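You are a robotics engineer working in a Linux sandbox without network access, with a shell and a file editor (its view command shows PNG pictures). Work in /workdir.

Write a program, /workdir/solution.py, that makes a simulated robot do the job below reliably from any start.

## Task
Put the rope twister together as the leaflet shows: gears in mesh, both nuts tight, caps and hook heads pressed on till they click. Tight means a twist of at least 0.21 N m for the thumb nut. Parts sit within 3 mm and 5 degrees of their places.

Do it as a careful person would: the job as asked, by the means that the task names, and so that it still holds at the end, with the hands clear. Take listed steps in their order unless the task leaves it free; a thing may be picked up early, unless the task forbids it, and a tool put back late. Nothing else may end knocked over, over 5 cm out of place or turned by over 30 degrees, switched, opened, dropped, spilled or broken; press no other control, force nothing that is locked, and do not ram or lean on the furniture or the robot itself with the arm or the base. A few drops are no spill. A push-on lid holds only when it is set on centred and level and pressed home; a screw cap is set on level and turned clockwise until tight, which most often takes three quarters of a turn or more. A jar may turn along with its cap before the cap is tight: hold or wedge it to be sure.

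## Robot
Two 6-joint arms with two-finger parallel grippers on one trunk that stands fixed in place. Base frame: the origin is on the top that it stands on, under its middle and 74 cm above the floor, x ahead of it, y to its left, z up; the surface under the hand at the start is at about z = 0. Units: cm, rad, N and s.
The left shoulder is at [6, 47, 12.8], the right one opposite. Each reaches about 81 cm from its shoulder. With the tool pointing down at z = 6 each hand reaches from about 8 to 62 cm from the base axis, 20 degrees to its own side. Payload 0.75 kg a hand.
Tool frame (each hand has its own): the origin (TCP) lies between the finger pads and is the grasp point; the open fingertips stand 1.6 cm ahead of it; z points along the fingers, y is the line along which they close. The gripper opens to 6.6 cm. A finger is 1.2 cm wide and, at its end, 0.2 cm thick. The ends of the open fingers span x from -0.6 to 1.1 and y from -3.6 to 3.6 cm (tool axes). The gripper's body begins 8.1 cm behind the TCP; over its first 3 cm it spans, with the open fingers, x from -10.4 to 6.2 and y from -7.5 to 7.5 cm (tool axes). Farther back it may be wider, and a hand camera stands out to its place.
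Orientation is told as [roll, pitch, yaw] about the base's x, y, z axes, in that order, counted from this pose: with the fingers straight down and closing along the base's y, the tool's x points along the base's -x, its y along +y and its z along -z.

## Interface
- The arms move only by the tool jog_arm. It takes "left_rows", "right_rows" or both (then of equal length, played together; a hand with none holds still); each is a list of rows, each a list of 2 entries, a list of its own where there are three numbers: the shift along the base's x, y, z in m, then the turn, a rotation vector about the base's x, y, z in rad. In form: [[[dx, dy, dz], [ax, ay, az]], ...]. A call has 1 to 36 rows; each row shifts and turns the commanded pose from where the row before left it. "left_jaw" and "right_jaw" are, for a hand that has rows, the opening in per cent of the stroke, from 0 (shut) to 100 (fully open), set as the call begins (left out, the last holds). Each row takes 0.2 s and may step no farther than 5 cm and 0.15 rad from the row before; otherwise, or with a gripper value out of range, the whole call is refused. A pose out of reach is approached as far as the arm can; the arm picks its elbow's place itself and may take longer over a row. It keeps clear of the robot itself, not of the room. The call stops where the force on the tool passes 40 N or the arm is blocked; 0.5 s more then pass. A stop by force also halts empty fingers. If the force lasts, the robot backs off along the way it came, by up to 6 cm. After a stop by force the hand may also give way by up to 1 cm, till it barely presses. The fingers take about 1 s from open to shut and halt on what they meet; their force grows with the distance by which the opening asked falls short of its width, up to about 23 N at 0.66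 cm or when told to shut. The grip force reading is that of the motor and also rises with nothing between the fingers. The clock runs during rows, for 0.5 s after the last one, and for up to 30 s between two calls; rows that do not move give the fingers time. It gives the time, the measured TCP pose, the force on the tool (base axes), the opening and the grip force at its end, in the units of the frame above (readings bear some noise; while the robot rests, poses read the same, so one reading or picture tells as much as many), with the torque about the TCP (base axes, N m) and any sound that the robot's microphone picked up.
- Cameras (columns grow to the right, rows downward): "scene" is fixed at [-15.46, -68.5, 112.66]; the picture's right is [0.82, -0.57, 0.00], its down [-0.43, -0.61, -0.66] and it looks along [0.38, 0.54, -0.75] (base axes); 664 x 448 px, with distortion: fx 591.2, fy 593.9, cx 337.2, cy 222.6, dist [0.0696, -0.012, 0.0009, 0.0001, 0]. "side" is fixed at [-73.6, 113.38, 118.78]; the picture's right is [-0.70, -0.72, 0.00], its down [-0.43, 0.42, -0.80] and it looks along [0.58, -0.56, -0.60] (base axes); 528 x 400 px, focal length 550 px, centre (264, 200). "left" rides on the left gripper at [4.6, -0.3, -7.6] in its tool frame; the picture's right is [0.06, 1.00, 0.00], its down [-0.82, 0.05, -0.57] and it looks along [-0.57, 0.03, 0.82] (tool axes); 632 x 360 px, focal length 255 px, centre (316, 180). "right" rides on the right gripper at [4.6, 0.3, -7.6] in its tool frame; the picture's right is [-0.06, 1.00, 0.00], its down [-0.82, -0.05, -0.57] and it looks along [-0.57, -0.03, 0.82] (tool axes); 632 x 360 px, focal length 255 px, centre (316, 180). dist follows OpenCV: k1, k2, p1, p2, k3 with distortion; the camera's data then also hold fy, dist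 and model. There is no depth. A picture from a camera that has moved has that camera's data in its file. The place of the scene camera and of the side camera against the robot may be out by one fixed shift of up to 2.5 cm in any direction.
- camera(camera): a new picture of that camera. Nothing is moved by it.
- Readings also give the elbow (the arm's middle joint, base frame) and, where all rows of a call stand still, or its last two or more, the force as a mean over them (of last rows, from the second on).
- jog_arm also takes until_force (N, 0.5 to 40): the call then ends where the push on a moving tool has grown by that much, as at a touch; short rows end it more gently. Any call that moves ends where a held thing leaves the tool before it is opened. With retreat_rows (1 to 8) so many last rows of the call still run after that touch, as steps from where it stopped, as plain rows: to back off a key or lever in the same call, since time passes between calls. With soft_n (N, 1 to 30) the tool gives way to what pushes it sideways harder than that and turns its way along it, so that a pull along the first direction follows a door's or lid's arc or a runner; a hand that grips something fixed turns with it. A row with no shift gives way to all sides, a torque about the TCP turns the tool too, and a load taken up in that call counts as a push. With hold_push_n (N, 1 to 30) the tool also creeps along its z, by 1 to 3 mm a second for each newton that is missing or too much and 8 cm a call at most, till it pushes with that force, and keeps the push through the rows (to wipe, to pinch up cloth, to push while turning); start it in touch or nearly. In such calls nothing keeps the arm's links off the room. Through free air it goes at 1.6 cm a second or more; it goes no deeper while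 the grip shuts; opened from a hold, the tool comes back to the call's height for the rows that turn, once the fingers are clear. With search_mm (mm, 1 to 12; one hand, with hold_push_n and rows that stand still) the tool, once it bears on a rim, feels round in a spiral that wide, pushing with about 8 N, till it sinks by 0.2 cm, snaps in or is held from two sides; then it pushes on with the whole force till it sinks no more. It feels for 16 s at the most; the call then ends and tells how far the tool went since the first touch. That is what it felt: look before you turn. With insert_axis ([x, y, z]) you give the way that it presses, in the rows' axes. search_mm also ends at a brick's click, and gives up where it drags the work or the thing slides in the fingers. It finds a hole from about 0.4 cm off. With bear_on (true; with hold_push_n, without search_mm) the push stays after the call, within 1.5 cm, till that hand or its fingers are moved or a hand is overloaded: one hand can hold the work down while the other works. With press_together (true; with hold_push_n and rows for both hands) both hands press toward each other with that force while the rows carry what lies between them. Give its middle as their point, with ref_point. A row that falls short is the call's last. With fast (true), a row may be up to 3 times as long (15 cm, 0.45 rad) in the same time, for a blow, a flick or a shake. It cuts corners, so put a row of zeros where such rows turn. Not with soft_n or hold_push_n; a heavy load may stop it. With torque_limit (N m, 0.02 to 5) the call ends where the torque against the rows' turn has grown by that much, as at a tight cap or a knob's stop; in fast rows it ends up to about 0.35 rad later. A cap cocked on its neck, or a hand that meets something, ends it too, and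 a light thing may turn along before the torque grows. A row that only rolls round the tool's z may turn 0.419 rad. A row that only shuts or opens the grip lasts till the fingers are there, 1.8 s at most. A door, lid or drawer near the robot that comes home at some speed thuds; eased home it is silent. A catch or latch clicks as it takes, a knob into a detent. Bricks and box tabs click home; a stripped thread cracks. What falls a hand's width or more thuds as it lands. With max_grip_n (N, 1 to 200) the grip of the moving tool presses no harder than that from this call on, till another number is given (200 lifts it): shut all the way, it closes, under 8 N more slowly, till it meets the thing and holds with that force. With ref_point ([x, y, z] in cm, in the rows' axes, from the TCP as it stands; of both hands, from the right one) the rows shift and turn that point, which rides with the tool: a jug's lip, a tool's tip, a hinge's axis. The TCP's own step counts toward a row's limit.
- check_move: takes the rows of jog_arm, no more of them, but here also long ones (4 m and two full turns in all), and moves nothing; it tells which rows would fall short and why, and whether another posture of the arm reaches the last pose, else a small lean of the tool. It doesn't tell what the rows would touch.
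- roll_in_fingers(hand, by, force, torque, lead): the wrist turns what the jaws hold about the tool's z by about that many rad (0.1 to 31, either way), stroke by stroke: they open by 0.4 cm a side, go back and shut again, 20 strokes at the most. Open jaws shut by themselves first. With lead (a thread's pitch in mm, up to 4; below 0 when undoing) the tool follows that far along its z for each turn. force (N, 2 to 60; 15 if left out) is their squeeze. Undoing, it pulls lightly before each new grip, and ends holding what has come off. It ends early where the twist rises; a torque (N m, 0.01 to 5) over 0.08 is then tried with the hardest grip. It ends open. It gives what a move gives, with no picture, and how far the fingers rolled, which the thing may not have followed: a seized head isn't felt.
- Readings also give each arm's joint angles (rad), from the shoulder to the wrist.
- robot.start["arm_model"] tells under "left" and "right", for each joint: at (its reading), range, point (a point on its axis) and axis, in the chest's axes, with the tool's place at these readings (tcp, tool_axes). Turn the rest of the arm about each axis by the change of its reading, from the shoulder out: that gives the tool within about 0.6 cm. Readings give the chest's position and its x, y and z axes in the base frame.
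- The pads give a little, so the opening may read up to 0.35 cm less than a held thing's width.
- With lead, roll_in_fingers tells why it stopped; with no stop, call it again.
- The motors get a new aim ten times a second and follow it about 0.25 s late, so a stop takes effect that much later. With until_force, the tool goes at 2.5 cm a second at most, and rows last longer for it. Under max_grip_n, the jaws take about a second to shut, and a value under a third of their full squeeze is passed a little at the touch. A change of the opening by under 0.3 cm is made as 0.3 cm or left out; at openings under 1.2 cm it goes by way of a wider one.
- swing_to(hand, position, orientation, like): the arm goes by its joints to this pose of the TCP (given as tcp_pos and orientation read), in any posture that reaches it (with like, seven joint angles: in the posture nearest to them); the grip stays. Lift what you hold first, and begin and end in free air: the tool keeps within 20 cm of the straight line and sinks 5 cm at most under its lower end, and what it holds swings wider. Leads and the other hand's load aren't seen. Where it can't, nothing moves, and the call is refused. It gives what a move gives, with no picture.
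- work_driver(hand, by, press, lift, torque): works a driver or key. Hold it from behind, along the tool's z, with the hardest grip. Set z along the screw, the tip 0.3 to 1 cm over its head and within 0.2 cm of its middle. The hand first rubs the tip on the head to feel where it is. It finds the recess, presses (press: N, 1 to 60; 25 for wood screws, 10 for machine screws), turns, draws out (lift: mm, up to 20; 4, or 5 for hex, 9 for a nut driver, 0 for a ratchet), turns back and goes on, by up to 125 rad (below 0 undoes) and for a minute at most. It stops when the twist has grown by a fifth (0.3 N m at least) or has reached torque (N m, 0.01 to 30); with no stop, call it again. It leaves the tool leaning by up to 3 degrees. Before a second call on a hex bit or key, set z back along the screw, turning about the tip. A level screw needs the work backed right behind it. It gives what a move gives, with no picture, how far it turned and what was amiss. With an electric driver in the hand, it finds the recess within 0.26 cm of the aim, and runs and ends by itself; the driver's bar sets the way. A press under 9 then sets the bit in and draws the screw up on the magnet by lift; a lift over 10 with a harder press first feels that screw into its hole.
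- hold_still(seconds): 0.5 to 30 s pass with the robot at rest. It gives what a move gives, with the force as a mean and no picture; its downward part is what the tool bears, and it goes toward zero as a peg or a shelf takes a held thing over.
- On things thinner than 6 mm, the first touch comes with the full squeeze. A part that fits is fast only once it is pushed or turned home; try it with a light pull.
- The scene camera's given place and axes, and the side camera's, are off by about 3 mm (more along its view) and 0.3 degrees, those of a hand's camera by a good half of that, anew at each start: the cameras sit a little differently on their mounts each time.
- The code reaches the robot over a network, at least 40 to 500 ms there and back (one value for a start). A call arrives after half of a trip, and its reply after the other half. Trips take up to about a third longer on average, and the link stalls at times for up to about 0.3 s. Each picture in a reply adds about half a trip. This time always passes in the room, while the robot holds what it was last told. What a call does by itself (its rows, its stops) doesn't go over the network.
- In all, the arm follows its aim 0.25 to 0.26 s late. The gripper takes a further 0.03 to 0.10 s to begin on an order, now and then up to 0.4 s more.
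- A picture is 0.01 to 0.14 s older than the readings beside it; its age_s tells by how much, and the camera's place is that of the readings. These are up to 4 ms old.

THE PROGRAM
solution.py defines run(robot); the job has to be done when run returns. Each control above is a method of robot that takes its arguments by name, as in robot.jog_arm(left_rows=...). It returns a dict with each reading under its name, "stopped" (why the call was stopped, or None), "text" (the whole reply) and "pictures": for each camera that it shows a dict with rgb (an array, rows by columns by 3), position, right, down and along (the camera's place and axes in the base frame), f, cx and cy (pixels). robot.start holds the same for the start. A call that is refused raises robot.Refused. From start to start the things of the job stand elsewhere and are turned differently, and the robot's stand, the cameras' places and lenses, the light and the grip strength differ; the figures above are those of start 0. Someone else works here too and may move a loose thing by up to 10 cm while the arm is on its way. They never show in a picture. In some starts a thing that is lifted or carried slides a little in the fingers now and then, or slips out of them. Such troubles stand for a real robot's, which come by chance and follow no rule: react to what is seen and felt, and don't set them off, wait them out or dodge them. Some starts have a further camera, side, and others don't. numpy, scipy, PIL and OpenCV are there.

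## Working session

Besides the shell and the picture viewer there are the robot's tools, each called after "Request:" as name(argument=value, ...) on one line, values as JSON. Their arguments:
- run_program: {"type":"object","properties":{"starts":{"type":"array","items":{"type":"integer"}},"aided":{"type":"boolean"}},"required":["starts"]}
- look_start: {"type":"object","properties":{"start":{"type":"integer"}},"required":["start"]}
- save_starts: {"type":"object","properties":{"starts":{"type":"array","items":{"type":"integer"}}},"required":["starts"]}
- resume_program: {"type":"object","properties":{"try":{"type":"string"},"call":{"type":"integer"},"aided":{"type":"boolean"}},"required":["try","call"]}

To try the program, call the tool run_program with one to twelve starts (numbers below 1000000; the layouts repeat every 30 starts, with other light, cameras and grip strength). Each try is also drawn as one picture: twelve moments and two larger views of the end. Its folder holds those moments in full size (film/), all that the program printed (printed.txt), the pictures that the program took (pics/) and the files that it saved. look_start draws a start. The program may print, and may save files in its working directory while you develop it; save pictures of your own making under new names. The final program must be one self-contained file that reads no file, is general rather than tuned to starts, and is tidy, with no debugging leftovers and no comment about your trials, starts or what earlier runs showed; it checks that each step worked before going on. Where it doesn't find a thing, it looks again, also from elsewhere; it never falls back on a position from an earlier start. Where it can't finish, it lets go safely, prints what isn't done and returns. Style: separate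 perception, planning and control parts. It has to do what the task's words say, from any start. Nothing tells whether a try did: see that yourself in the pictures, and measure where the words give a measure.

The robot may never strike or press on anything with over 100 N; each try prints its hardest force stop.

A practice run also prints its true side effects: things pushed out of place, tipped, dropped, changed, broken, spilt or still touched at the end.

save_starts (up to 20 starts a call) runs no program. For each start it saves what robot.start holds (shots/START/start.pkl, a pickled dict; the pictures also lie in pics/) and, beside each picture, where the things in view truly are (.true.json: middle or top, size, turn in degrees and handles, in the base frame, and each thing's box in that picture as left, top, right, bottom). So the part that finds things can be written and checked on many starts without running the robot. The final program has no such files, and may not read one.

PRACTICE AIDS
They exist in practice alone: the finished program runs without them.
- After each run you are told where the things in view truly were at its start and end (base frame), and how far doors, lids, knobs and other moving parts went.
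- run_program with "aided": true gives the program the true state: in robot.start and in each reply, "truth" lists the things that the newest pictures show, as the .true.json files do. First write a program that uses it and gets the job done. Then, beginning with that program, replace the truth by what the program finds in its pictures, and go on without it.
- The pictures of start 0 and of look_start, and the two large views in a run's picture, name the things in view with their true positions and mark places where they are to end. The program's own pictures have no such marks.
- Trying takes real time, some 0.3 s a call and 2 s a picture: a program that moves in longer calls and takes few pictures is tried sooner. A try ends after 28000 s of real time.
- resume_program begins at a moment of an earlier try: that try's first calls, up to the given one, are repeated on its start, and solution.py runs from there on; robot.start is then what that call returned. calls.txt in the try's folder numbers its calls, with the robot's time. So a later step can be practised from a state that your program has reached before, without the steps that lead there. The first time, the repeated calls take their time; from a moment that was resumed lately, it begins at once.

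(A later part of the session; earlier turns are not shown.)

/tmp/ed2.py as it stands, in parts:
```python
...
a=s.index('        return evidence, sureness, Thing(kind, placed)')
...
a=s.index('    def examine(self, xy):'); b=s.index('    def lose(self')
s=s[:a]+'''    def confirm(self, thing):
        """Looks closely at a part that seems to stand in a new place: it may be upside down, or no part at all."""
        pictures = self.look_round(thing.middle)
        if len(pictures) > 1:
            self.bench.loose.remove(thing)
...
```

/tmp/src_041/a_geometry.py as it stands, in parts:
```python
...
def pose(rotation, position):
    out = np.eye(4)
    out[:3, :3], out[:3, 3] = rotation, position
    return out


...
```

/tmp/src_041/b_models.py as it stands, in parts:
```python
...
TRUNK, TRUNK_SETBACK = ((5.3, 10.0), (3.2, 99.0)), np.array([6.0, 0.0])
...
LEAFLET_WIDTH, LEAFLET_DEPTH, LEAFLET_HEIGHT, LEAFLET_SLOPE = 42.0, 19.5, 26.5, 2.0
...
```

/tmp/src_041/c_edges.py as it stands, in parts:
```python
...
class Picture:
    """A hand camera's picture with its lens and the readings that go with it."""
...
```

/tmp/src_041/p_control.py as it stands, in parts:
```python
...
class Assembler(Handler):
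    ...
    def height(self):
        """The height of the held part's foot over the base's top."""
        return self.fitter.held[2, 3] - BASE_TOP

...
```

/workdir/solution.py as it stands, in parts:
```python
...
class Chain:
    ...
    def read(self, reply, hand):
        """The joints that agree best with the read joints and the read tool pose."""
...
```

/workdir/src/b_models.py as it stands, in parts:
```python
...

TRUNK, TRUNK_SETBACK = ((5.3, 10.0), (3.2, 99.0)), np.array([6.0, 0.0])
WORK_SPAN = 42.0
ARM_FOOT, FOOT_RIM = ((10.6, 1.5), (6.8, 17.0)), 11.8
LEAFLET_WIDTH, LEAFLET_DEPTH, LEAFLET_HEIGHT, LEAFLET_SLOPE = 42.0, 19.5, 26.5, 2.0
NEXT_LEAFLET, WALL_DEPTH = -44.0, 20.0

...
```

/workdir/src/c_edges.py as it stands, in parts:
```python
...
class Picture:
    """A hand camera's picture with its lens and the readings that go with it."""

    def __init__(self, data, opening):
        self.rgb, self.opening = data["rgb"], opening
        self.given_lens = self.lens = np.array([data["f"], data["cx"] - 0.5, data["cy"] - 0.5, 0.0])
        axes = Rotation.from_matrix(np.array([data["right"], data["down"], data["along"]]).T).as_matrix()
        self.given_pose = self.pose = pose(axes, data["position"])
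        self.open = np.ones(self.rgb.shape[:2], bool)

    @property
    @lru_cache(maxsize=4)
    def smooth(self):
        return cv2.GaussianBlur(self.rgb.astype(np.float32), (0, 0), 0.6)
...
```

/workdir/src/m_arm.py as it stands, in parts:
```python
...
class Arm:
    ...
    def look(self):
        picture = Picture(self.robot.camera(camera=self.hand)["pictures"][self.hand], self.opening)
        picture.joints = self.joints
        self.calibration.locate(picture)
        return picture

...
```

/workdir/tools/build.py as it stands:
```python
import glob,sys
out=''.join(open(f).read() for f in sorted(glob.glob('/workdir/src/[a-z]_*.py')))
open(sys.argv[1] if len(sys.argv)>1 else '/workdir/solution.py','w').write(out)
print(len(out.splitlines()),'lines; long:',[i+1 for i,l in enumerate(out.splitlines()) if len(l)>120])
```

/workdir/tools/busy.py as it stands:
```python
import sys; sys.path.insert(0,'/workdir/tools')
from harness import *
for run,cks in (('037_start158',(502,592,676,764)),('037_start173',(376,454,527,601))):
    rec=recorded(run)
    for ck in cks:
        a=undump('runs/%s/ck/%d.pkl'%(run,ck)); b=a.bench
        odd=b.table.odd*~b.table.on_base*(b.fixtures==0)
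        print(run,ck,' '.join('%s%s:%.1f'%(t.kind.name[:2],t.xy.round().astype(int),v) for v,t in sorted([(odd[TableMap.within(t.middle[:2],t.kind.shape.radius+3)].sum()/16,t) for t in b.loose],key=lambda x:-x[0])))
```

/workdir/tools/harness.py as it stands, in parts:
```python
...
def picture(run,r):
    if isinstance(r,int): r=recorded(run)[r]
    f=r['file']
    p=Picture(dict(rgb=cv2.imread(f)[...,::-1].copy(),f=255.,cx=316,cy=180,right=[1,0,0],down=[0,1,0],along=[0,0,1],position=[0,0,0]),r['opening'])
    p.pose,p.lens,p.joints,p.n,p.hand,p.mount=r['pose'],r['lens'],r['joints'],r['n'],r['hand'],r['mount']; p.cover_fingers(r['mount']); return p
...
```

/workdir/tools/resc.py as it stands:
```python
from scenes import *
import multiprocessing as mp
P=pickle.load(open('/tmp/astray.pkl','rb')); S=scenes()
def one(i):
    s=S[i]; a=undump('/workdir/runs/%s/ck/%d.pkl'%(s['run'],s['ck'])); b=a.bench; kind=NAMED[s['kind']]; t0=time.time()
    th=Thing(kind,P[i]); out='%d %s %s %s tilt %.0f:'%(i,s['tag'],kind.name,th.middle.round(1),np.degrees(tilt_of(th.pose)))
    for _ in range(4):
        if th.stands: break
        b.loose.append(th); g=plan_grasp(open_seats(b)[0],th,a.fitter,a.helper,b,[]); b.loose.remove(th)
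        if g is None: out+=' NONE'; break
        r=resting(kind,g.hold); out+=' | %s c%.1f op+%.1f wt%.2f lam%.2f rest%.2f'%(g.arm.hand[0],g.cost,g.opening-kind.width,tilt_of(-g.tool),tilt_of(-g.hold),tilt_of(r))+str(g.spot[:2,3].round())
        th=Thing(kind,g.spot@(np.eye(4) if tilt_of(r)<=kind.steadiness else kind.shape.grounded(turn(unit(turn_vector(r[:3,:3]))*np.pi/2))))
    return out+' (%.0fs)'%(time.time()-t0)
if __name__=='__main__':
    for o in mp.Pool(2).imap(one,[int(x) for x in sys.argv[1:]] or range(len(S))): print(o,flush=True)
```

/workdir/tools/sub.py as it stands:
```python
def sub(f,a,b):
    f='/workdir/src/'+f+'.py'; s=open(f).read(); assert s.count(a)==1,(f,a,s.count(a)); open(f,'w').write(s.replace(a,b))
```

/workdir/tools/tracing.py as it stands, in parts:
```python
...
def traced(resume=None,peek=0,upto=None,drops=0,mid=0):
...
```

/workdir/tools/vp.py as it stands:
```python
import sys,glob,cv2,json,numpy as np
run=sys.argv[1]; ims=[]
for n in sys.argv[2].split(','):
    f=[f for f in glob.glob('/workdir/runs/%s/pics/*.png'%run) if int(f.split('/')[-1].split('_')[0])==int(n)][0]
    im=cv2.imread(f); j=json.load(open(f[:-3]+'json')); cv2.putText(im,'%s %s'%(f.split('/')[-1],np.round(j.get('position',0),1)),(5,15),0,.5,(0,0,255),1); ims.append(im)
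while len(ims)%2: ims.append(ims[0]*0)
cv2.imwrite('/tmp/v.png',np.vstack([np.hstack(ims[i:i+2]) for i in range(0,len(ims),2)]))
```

View /tmp/v.png

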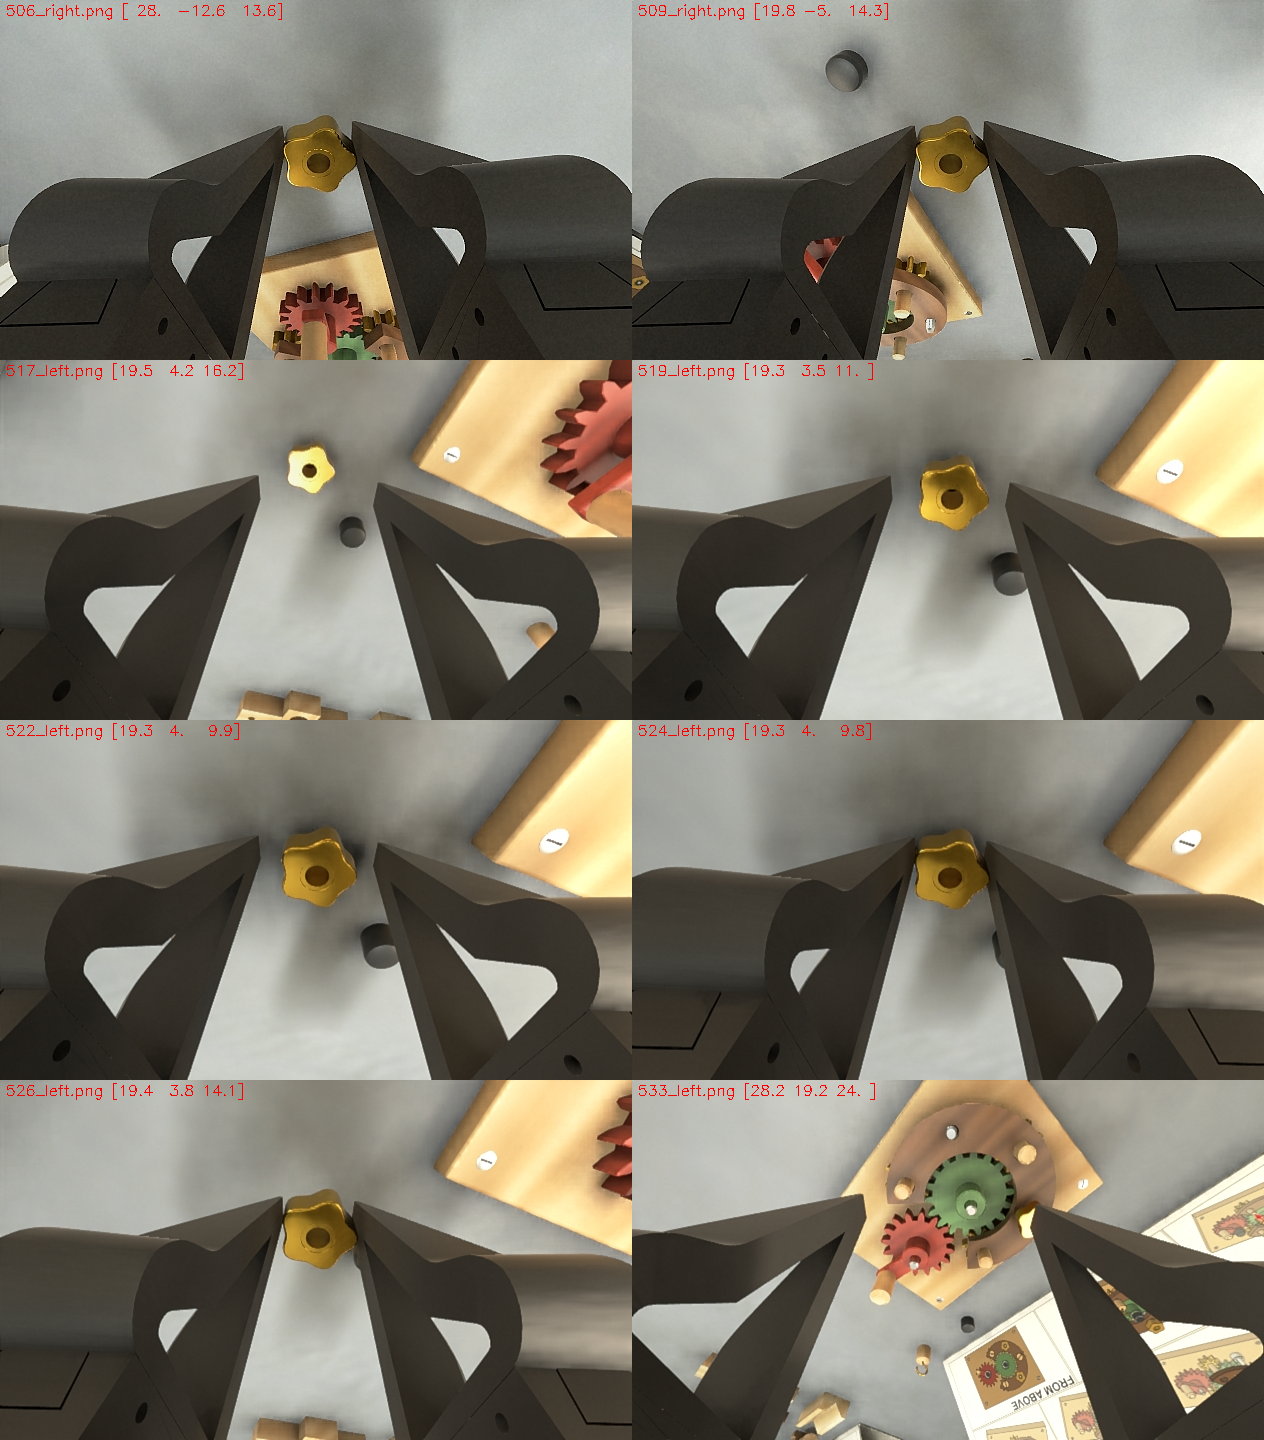

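```bash
cd /workdir; sed -n 50,115p src/a_geometry.py; cat src/d_arm_model.py
```

```text
def pose(rotation, position):
    out = np.eye(4)
    out[:3, :3], out[:3, 3] = rotation, position
    return out


def inverse(frame):
    return pose(frame[:3, :3].T, -frame[:3, :3].T @ frame[:3, 3])


def nudge(step):
    """The pose of a shift followed by a rotation vector."""
    return pose(turn(step[3:6]), step[:3])


def nudged(frame, step):
    """A frame after a shift and a turn about its origin, both in the outer axes."""
    return pose(turn(step[3:]) @ frame[:3, :3], frame[:3, 3] + step[:3])


def upright(x, y, z=0.0, yaw=0.0):
    return pose(turn(UP * yaw), (x, y, z))


def raised(frame, height):
    return upright(0, 0, height) @ frame


def bearing(origin, point):
    return float(np.arctan2(point[1] - origin[1], point[0] - origin[0]))


def heading_of(tool):
    """Where a hand heads: the way from its camera's side across its fingers."""
    return float(np.arctan2(-tool[0, 1], tool[1, 1]))


def yaw_of(frame):
    return float(np.arctan2(frame[1, 0], frame[0, 0]))


def tilt_of(frame):
    return float(np.arccos(np.clip(frame[2, 2], -1, 1)))


def apply(frame, points):
    return np.asarray(points, float) @ frame[:3, :3].T + frame[:3, 3]


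def difference(goal, frame):
    """The shift and the rotation vector, in the outer axes, from a frame to a goal."""
    return np.r_[goal[:3, 3] - frame[:3, 3], turn_vector(goal[:3, :3] @ frame[:3, :3].T)]


def grid(*axes):
    return np.stack(np.meshgrid(*axes), axis=-1).reshape(-1, len(axes))


def signed_distance(mask):
    """How many cells each cell is from the edge of a mask, negative inside."""
    return cv2.distanceTransform(1 - mask, cv2.DIST_L2, 5) - cv2.distanceTransform(mask, cv2.DIST_L2, 5)


def jacobian(function, x, step=1e-5):
    value = function(x)
    return value, np.stack([(function(x + step * e) - value) / step for e in np.eye(len(x))], axis=1)


# ======================================================================================
# Perception: where the hands truly are
# ======================================================================================

class Chain:
    """An arm's nominal kinematics, in the terms of its motor readings."""

    UPRIGHT, FOLDED = 1.375, 3.337

    def __init__(self, start, hand):
        model = start["arm_model"][hand]
        self.used = [i for i, axis in enumerate(model["axis"]) if any(axis)]
        chest = pose(np.array(start["chest axes"]).T, start["chest position"])
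        self.zero = np.array(model["at"])[self.used]
        self.limits = np.array(model["range"])[self.used]
        self.points = apply(chest, np.array(model["point"])[self.used])
        self.axes = unit(np.array(model["axis"])[self.used] @ chest[:3, :3].T)
        self.end = chest @ pose(Rotation.from_matrix(np.array(model["tool_axes"]).T).as_matrix(), model["tcp"])
        self.shoulder = self.points[1]
        self.upper_arm, self.forearm = norm(self.points[2] - self.points[1]), norm(self.points[4] - self.points[2])
        self.hand_length = norm(self.end[:3, 3] - self.points[4])

    def links(self, joints):
        """The tool's pose, and a point on each joint's axis with its direction."""
        rotation, shift = np.eye(3), np.zeros(3)
        points, axes = np.empty((6, 3)), np.empty((6, 3))
        for i, angle in enumerate(joints - self.zero):
            points[i], axes[i] = rotation @ self.points[i] + shift, rotation @ self.axes[i]
            rotation = rotation @ turn(self.axes[i] * angle)
            shift = points[i] - rotation @ self.points[i]
        return pose(rotation, shift) @ self.end, points, axes

    def tool(self, joints):
        return self.links(joints)[0]

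    def motion(self, joints):
        """The tool's shift and turn per unit turn of each joint."""
        tool, points, axes = self.links(joints)
        return np.vstack([np.cross(axes, tool[:3, 3] - points).T, axes.T])

    def solve(self, goal, joints, forward=None):
        """The joints near the given ones that put the tool at the goal, or None."""
        joints = np.array(joints, float)
        for _ in range(40):
            error = difference(goal, (forward or self.tool)(joints))
            if np.abs(error * (1, 1, 1, 20, 20, 20)).max() < 1e-3:
                return joints
            step = np.linalg.lstsq(self.motion(joints), error, rcond=1e-4)[0]
            joints += step * min(1, 0.4 / np.abs(step).max())
        return None

    def allowed(self, joints, margin):
        inside = (joints > self.limits[:, 0] + margin) & (joints < self.limits[:, 1] - margin)
        return joints if inside.all() else None

    def wrist(self, goal):
        return goal[:3, 3] - self.hand_length * goal[:3, 2] - self.shoulder

    def stretch(self, goal):
        """The share of its full length to which the arm has to stretch for a goal."""
        return norm(self.wrist(goal)) / (self.upper_arm + self.forearm)

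    def posture(self, goal):
        """The joints that put the tool at the goal with the elbow up, or None."""
        wrist = self.wrist(goal)
        if self.stretch(goal) > 0.992:
            return None
        spans = self.upper_arm, self.forearm, norm(wrist)
        elbow = np.arccos(np.clip((spans[0] ** 2 + spans[1] ** 2 - spans[2] ** 2) / (2 * spans[0] * spans[1]), -1, 1))
        rise = np.arctan2(wrist[2], norm(wrist[:2])) + np.arcsin(spans[1] * np.sin(elbow) / spans[2])
        heading = np.sign(self.axes[0, 2]) * np.arctan2(wrist[1], wrist[0])
        joints = np.array([heading, self.UPRIGHT - rise, self.FOLDED - elbow, 0, 0, 0])
        straight, _, axes = self.links(joints)
        bend = np.cross(axes[4], straight[:3, 2])
        along, down, aside = np.array([straight[:3, 2], bend, np.cross(axes[3], bend)]) @ goal[:3, 2]
        joints[3:5] = np.arctan2(aside, down), np.arctan2(np.hypot(aside, down), along)
        unrolled, _, axes = self.links(joints)
        joints[5] = turn_vector(goal[:3, :3] @ unrolled[:3, :3].T) @ axes[5]
        return joints

    def read(self, reply, hand):
        """The joints that agree best with the read joints and the read tool pose."""
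        joints = np.array(reply[hand + "_joint angles"])[self.used]
        told = pose(Rotation.from_euler("xyz", reply[hand + "_orientation"]).as_matrix() @ FINGERS_DOWN,
                    reply[hand + "_tcp_pos"])
        trust = np.repeat([100, 2000], 3)
        rows = np.vstack([self.motion(joints) * trust[:, None], 1600 * np.eye(6)])
        errors = np.r_[difference(told, self.tool(joints)) * trust, np.zeros(6)]
        return joints + np.linalg.lstsq(rows, errors, rcond=None)[0]

    def loads(self, joints):
        """The weight's torque on each joint, roughly, and that of a weight on the camera's side."""
        tool, points, axes = self.links(joints)
        centres = np.vstack([points[0], (points[1:5] + points[2:6]) / 2, tool[:3, 3] - 13 * tool[:3, 2]])
        masses = np.array([0, 0.8, 0.9, 0.5, 0.3, 0.6])
        borne = np.cumsum(masses[::-1])[::-1]
        levers = np.cumsum((masses[:, None] * centres)[::-1], axis=0)[::-1] - borne[:, None] * points
        return (0.1 * (axes[:, 1] * levers[:, 0] - axes[:, 0] * levers[:, 1]),
                axes[:, 1] * tool[0, 0] - axes[:, 0] * tool[1, 0])


class Calibration:
    """Maps an arm's motor readings to the true pose of its tool and its camera."""

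    OFFSETS, SAG, SIDE_SAG, GAIN, STAND, MOUNT = (slice(6 * i, 6 * i + 6) for i in range(6))
    LENS = slice(36, 40)
    SPREAD = np.r_[0.002, 0.015, 0.02, 0.06, 0.02, 0.03, np.full(6, 0.003), np.full(6, 0.002), np.full(6, 0.005),
                   3, 3, 0.15, 0.004, 0.004, 0.1, 0.03, 0.03, 0.05, 0.002, 0.002, 0.002, 1.5, 0.7, 0.7, 0.003]
    SCATTER = np.r_[0.015, 0.015, 0.015, 0.001, 0.001, 0.001]
    BATCH = 7

    def __init__(self, chain, hand):
        self.chain, self.hand, self.foot = chain, hand, upright(*chain.shoulder[:2])
        self.expected = np.zeros(len(self.SPREAD))
        self.x = self.expected.copy()
        self.information = np.diag(self.SPREAD ** -2)
        self.sightings, self.count = [], 0

    def mount(self, x=None):
        return NOMINAL_MOUNT[self.hand] @ nudge((self.x if x is None else x)[self.MOUNT])

    def tool(self, joints, x=None, loads=None):
        x = self.x if x is None else x
        weight, side = self.chain.loads(joints) if loads is None else loads
        bent = (joints + x[self.OFFSETS] + x[self.SAG] * weight + x[self.SIDE_SAG] * side
                + x[self.GAIN] * (joints - self.chain.zero))
        return self.stand(x) @ self.chain.tool(bent)

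    def stand(self, x=None):
        """The move from where the arm is meant to stand to where it does."""
        return self.foot @ nudge((self.x if x is None else x)[self.STAND]) @ inverse(self.foot)

    def footing(self):
        return (self.stand() @ self.foot)[:2, 3]

    def anchor(self):
        """Moves the frame so that this arm's foot stands where it is meant to. Returns that move."""
        stand = nudge(self.x[self.STAND])
        back = inverse(upright(*stand[:2, 3], 0, yaw_of(stand)))
        change = difference(back @ stand, np.eye(4)) - self.x[self.STAND]
        self.x[self.STAND] += change
        self.expected[self.STAND] += change
        move = self.foot @ back @ inverse(self.foot)
        self.sightings = [(joints, loads, move @ seen, *rest) for joints, loads, seen, *rest in self.sightings]
        return move

    def stretch(self, goal):
        return self.chain.stretch(inverse(self.stand()) @ goal)

    def rough_solve(self, goal):
        """About the joints that put the true tool at the goal, or None if they are near their limits."""
        joints = self.chain.posture(inverse(self.stand()) @ goal)
        return None if joints is None else self.chain.allowed(joints - self.x[self.OFFSETS], 0.2)

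    def solve(self, goal):
        """The joints, with the elbow up and within their limits, that put the true tool at the goal, or None."""
        joints = self.chain.posture(inverse(self.stand()) @ goal)
        joints = None if joints is None else self.chain.solve(goal, joints, self.tool)
        return None if joints is None else self.chain.allowed(joints, 0.04)

    def locate(self, picture):
        """Gives a picture the pose, lens and finger mask that this calibration predicts."""
        picture.pose = self.tool(picture.joints) @ self.mount()
        picture.lens = picture.given_lens + self.x[self.LENS]
        picture.cover_fingers(self.mount())

    def learn_mount(self, pictures):
        """Finds the camera's seat on the hand from the fingers' edges."""
        views = [(p, Fingers(p.opening), lambda x: inverse(NOMINAL_MOUNT[self.hand] @ nudge(x)), ()) for p in pictures]
        for picture in pictures:
            picture.open = np.ones_like(picture.open)
        fit = fit_edges(views, np.zeros(6), (0.17, 0.17, 0.25, 0.003, 0.003, 0.003), (16, 12, 8, 4, 2, 1.5))
        self.expected[self.MOUNT] = self.x[self.MOUNT] = fit.x
        return fit.support > 0.6

    def add_sighting(self, picture, matches, base, to_camera):
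        """Learns from what a picture of the base says about the camera's pose and lens."""
        errors, slopes = jacobian(
            lambda v: matches.misfit(picture, nudge(v) @ to_camera, picture.lens + v[6:]), np.zeros(10))
        root = np.sqrt(matches.weights / (1 + (errors / PIXEL_NOISE) ** 2)) / (3 * PIXEL_NOISE)
        square = np.linalg.qr(np.c_[slopes, errors] * root[:, None], mode="r")[:10]
        blur = square[:, :6] * self.SCATTER
        square = np.linalg.solve(np.linalg.cholesky(np.eye(10) + blur @ blur.T), square)
        self.sightings.append((picture.joints, self.chain.loads(picture.joints), base @ inverse(to_camera),
                               picture.lens - picture.given_lens, square))
        self.count += 1
        for _ in range(2):
            information = self.refit()
        if self.count >= self.BATCH:
            self.expected, self.information, self.sightings = self.x.copy(), information, []

    def refit(self):
        """One step of the fit to the open sightings; the older ones are summed up in the expectation."""
        def misfit(x):
            mount, rows = self.mount(x), []
            for joints, loads, seen, lens, square in self.sightings:
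                change = inverse(self.tool(joints, x, loads) @ mount) @ seen
                rows.append(square @ np.r_[change[:3, 3], cv2.Rodrigues(change[:3, :3])[0].ravel(),
                                           x[self.LENS] - lens, 1])
            return np.concatenate(rows)
        errors, slopes = jacobian(misfit, self.x, 1e-4)
        trust = np.repeat(1 / (1 + np.sum(errors.reshape(-1, 10) ** 2, axis=1) / 60), 10)
        information = slopes.T @ (slopes * trust[:, None]) + self.information
        self.x = self.x - np.linalg.solve(
            information, slopes.T @ (trust * errors) + self.information @ (self.x - self.expected))
        return information
```

```bash
cd /workdir; python3 - <<'E'
import ast,re,collections
s=open('solution.py').read(); t=ast.parse(s)
names=collections.Counter(re.findall(r'[A-Za-z_]\w*',s))
defs=set()
for n in ast.walk(t):
    if isinstance(n,(ast.FunctionDef,ast.ClassDef)): defs.add(n.name)
    elif isinstance(n,ast.Name) and isinstance(n.ctx,ast.Store): defs.add(n.id)
    elif isinstance(n,ast.Attribute) and isinstance(n.ctx,ast.Store): defs.add(n.attr)
    elif isinstance(n,ast.arg): defs.add(n.arg)
print('once:',[d for d in defs if names[d]==1])
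loads=collections.Counter(n.attr for n in ast.walk(t) if isinstance(n,ast.Attribute) and isinstance(n.ctx,ast.Load))
print('attr never read:',{n.attr for n in ast.walk(t) if isinstance(n,ast.Attribute) and isinstance(n.ctx,ast.Store) and not loads[n.attr]})
for f in ast.walk(t):
    if isinstance(f,ast.FunctionDef):
        st={n.id for n in ast.walk(f) if isinstance(n,ast.Name) and isinstance(n.ctx,ast.Store)}|{a.arg for a in f.args.args}
        ld={n.id for n in ast.walk(f) if isinstance(n,ast.Name) and isinstance(n.ctx,ast.Load)}
        if st-ld-{'_','self'}: print(f.name,st-ld-{'_'})
print([l for l in s.split('\n') if '#' in l and '====' not in l])
E
cat runs/03[4-9]*/log.txt runs/040*/log.txt 2>/dev/null | grep -o "heard:[^|]*" | sort | uniq -c | sort -rn | head
```

```text
once: ['LEAFLET_DEPTH', 'given_pose']
attr never read: {'given_pose'}
edges {'eye'}
['# Geometry', '# Models of the things', '# Perception: pictures and edge fitting', '# Perception: where the hands truly are', '# Perception: the base and the parts', '# Planning', '# Each section of a finger has its z, its thickness, and the x of its back and its front, with a margin near its root.', "# A view is the camera's distance and the hand's lean, spin and sideways lean; on the table, a spot comes first.", '# Control: one arm', '# Control: handling things', '# Control: the assembly']
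    100 heard: snap
      6 heard: thud
      5 heard: snap 
```

```bash
cd /workdir; cat > /tmp/e5.py <<'E'
import sys; sys.path.insert(0,'/workdir/tools')
from sub import sub
sub('b_models','LEAFLET_WIDTH, LEAFLET_DEPTH, LEAFLET_HEIGHT, LEAFLET_SLOPE = 42.0, 19.5, 26.5, 2.0','LEAFLET_WIDTH, LEAFLET_HEIGHT, LEAFLET_SLOPE = 42.0, 26.5, 2.0')
sub('c_edges','''    """A hand camera's picture with its lens and the readings that go with it."""

    def __init__(self, data, opening):
        self.rgb, self.opening = data["rgb"], opening
''','''    """A hand camera's picture with its lens and the readings that go with it; the calibration gives it its pose."""

    def __init__(self, data, opening, joints):
        self.rgb, self.opening, self.joints, self.pose = data["rgb"], opening, joints, None
''')
sub('c_edges','''        axes = Rotation.from_matrix(np.array([data["right"], data["down"], data["along"]]).T).as_matrix()
        self.given_pose = self.pose = pose(axes, data["position"])
''','')
sub('m_arm','''        picture = Picture(self.robot.camera(camera=self.hand)["pictures"][self.hand], self.opening)
        picture.joints = self.joints
''','''        picture = Picture(self.robot.camera(camera=self.hand)["pictures"][self.hand], self.opening, self.joints)
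''')
bar='# '+'='*86+'\n'
for f,title in (('f_parts','Perception: the parts that stand on the table'),('g_watch','Perception: parts in the fingers and on their pins'),('g_xstray','Perception: parts that have fallen')):
    p='/workdir/src/%s.py'%f; s=open(p).read(); open(p,'w').write('\n\n'+bar+'# '+title+'\n'+bar+'\n'+s.lstrip('\n'))
sub('e_bench','# Perception: the base and the parts','# Perception: the base and what is known of the table')
sub('b_models','TRUNK, TRUNK_SETBACK =','# The trunk and the arms\' feet are stacks of discs, each with its radius and its height.\nTRUNK, TRUNK_SETBACK =')
sub('b_models','''WORK_SPAN = 42.0
ARM_FOOT, FOOT_RIM = ((10.6, 1.5), (6.8, 17.0)), 11.8
''','''ARM_FOOT, FOOT_RIM = ((10.6, 1.5), (6.8, 17.0)), 11.8
WORK_SPAN = 42.0
''')
E
python3 /tmp/e5.py; sed -i "s/position=\[0,0,0\]),r\['opening'\])/position=[0,0,0]),r['opening'],r['joints'])/" tools/harness.py; sed -i 's/b,\[\]); b.loose.remove/b,[],0); b.loose.remove/' tools/resc.py; python3 tools/build.py; python3 tools/busy.py | head -1; grep -n -B3 -A5 "^# Perception: parts" solution.py | head -30
cat > solution.py <<'E'
import sys; sys.path.insert(0,'/workdir/tools')
from tracing import traced
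run=traced()
E
cp -r src /tmp/src_042
```

```text
2420 lines; long: []
037_start158 502 ho[44 42]:100.7 cr[25 -2]:54.5 th[39 -3]:13.0 ho[43 -1]:12.5 th[19 14]:12.0 ho[32 28]:12.0 sp[23 17]:9.1 ho[31 34]:8.8 sp[ 8 34]:8.8 ax[14 -2]:5.6 ax[ 37 -14]:5.3
1134-
1135-
1136-# ======================================================================================
1137:# Perception: parts in the fingers and on their pins
1138-# ======================================================================================
1139-
1140-def turned_like(kind, placed, other):
1141-    """Of the poses in which a part looks the same, the one that is turned most like another."""
1142-    change = yaw_of(inverse(placed) @ other)
--
1264-
1265-
1266-# ======================================================================================
1267:# Perception: parts that have fallen
1268-# ======================================================================================
1269-
1270-def flipped(shape, placed):
1271-    return placed @ pose(np.diag([1.0, -1.0, -1.0]), 2 * shape.middle)
1272-
```

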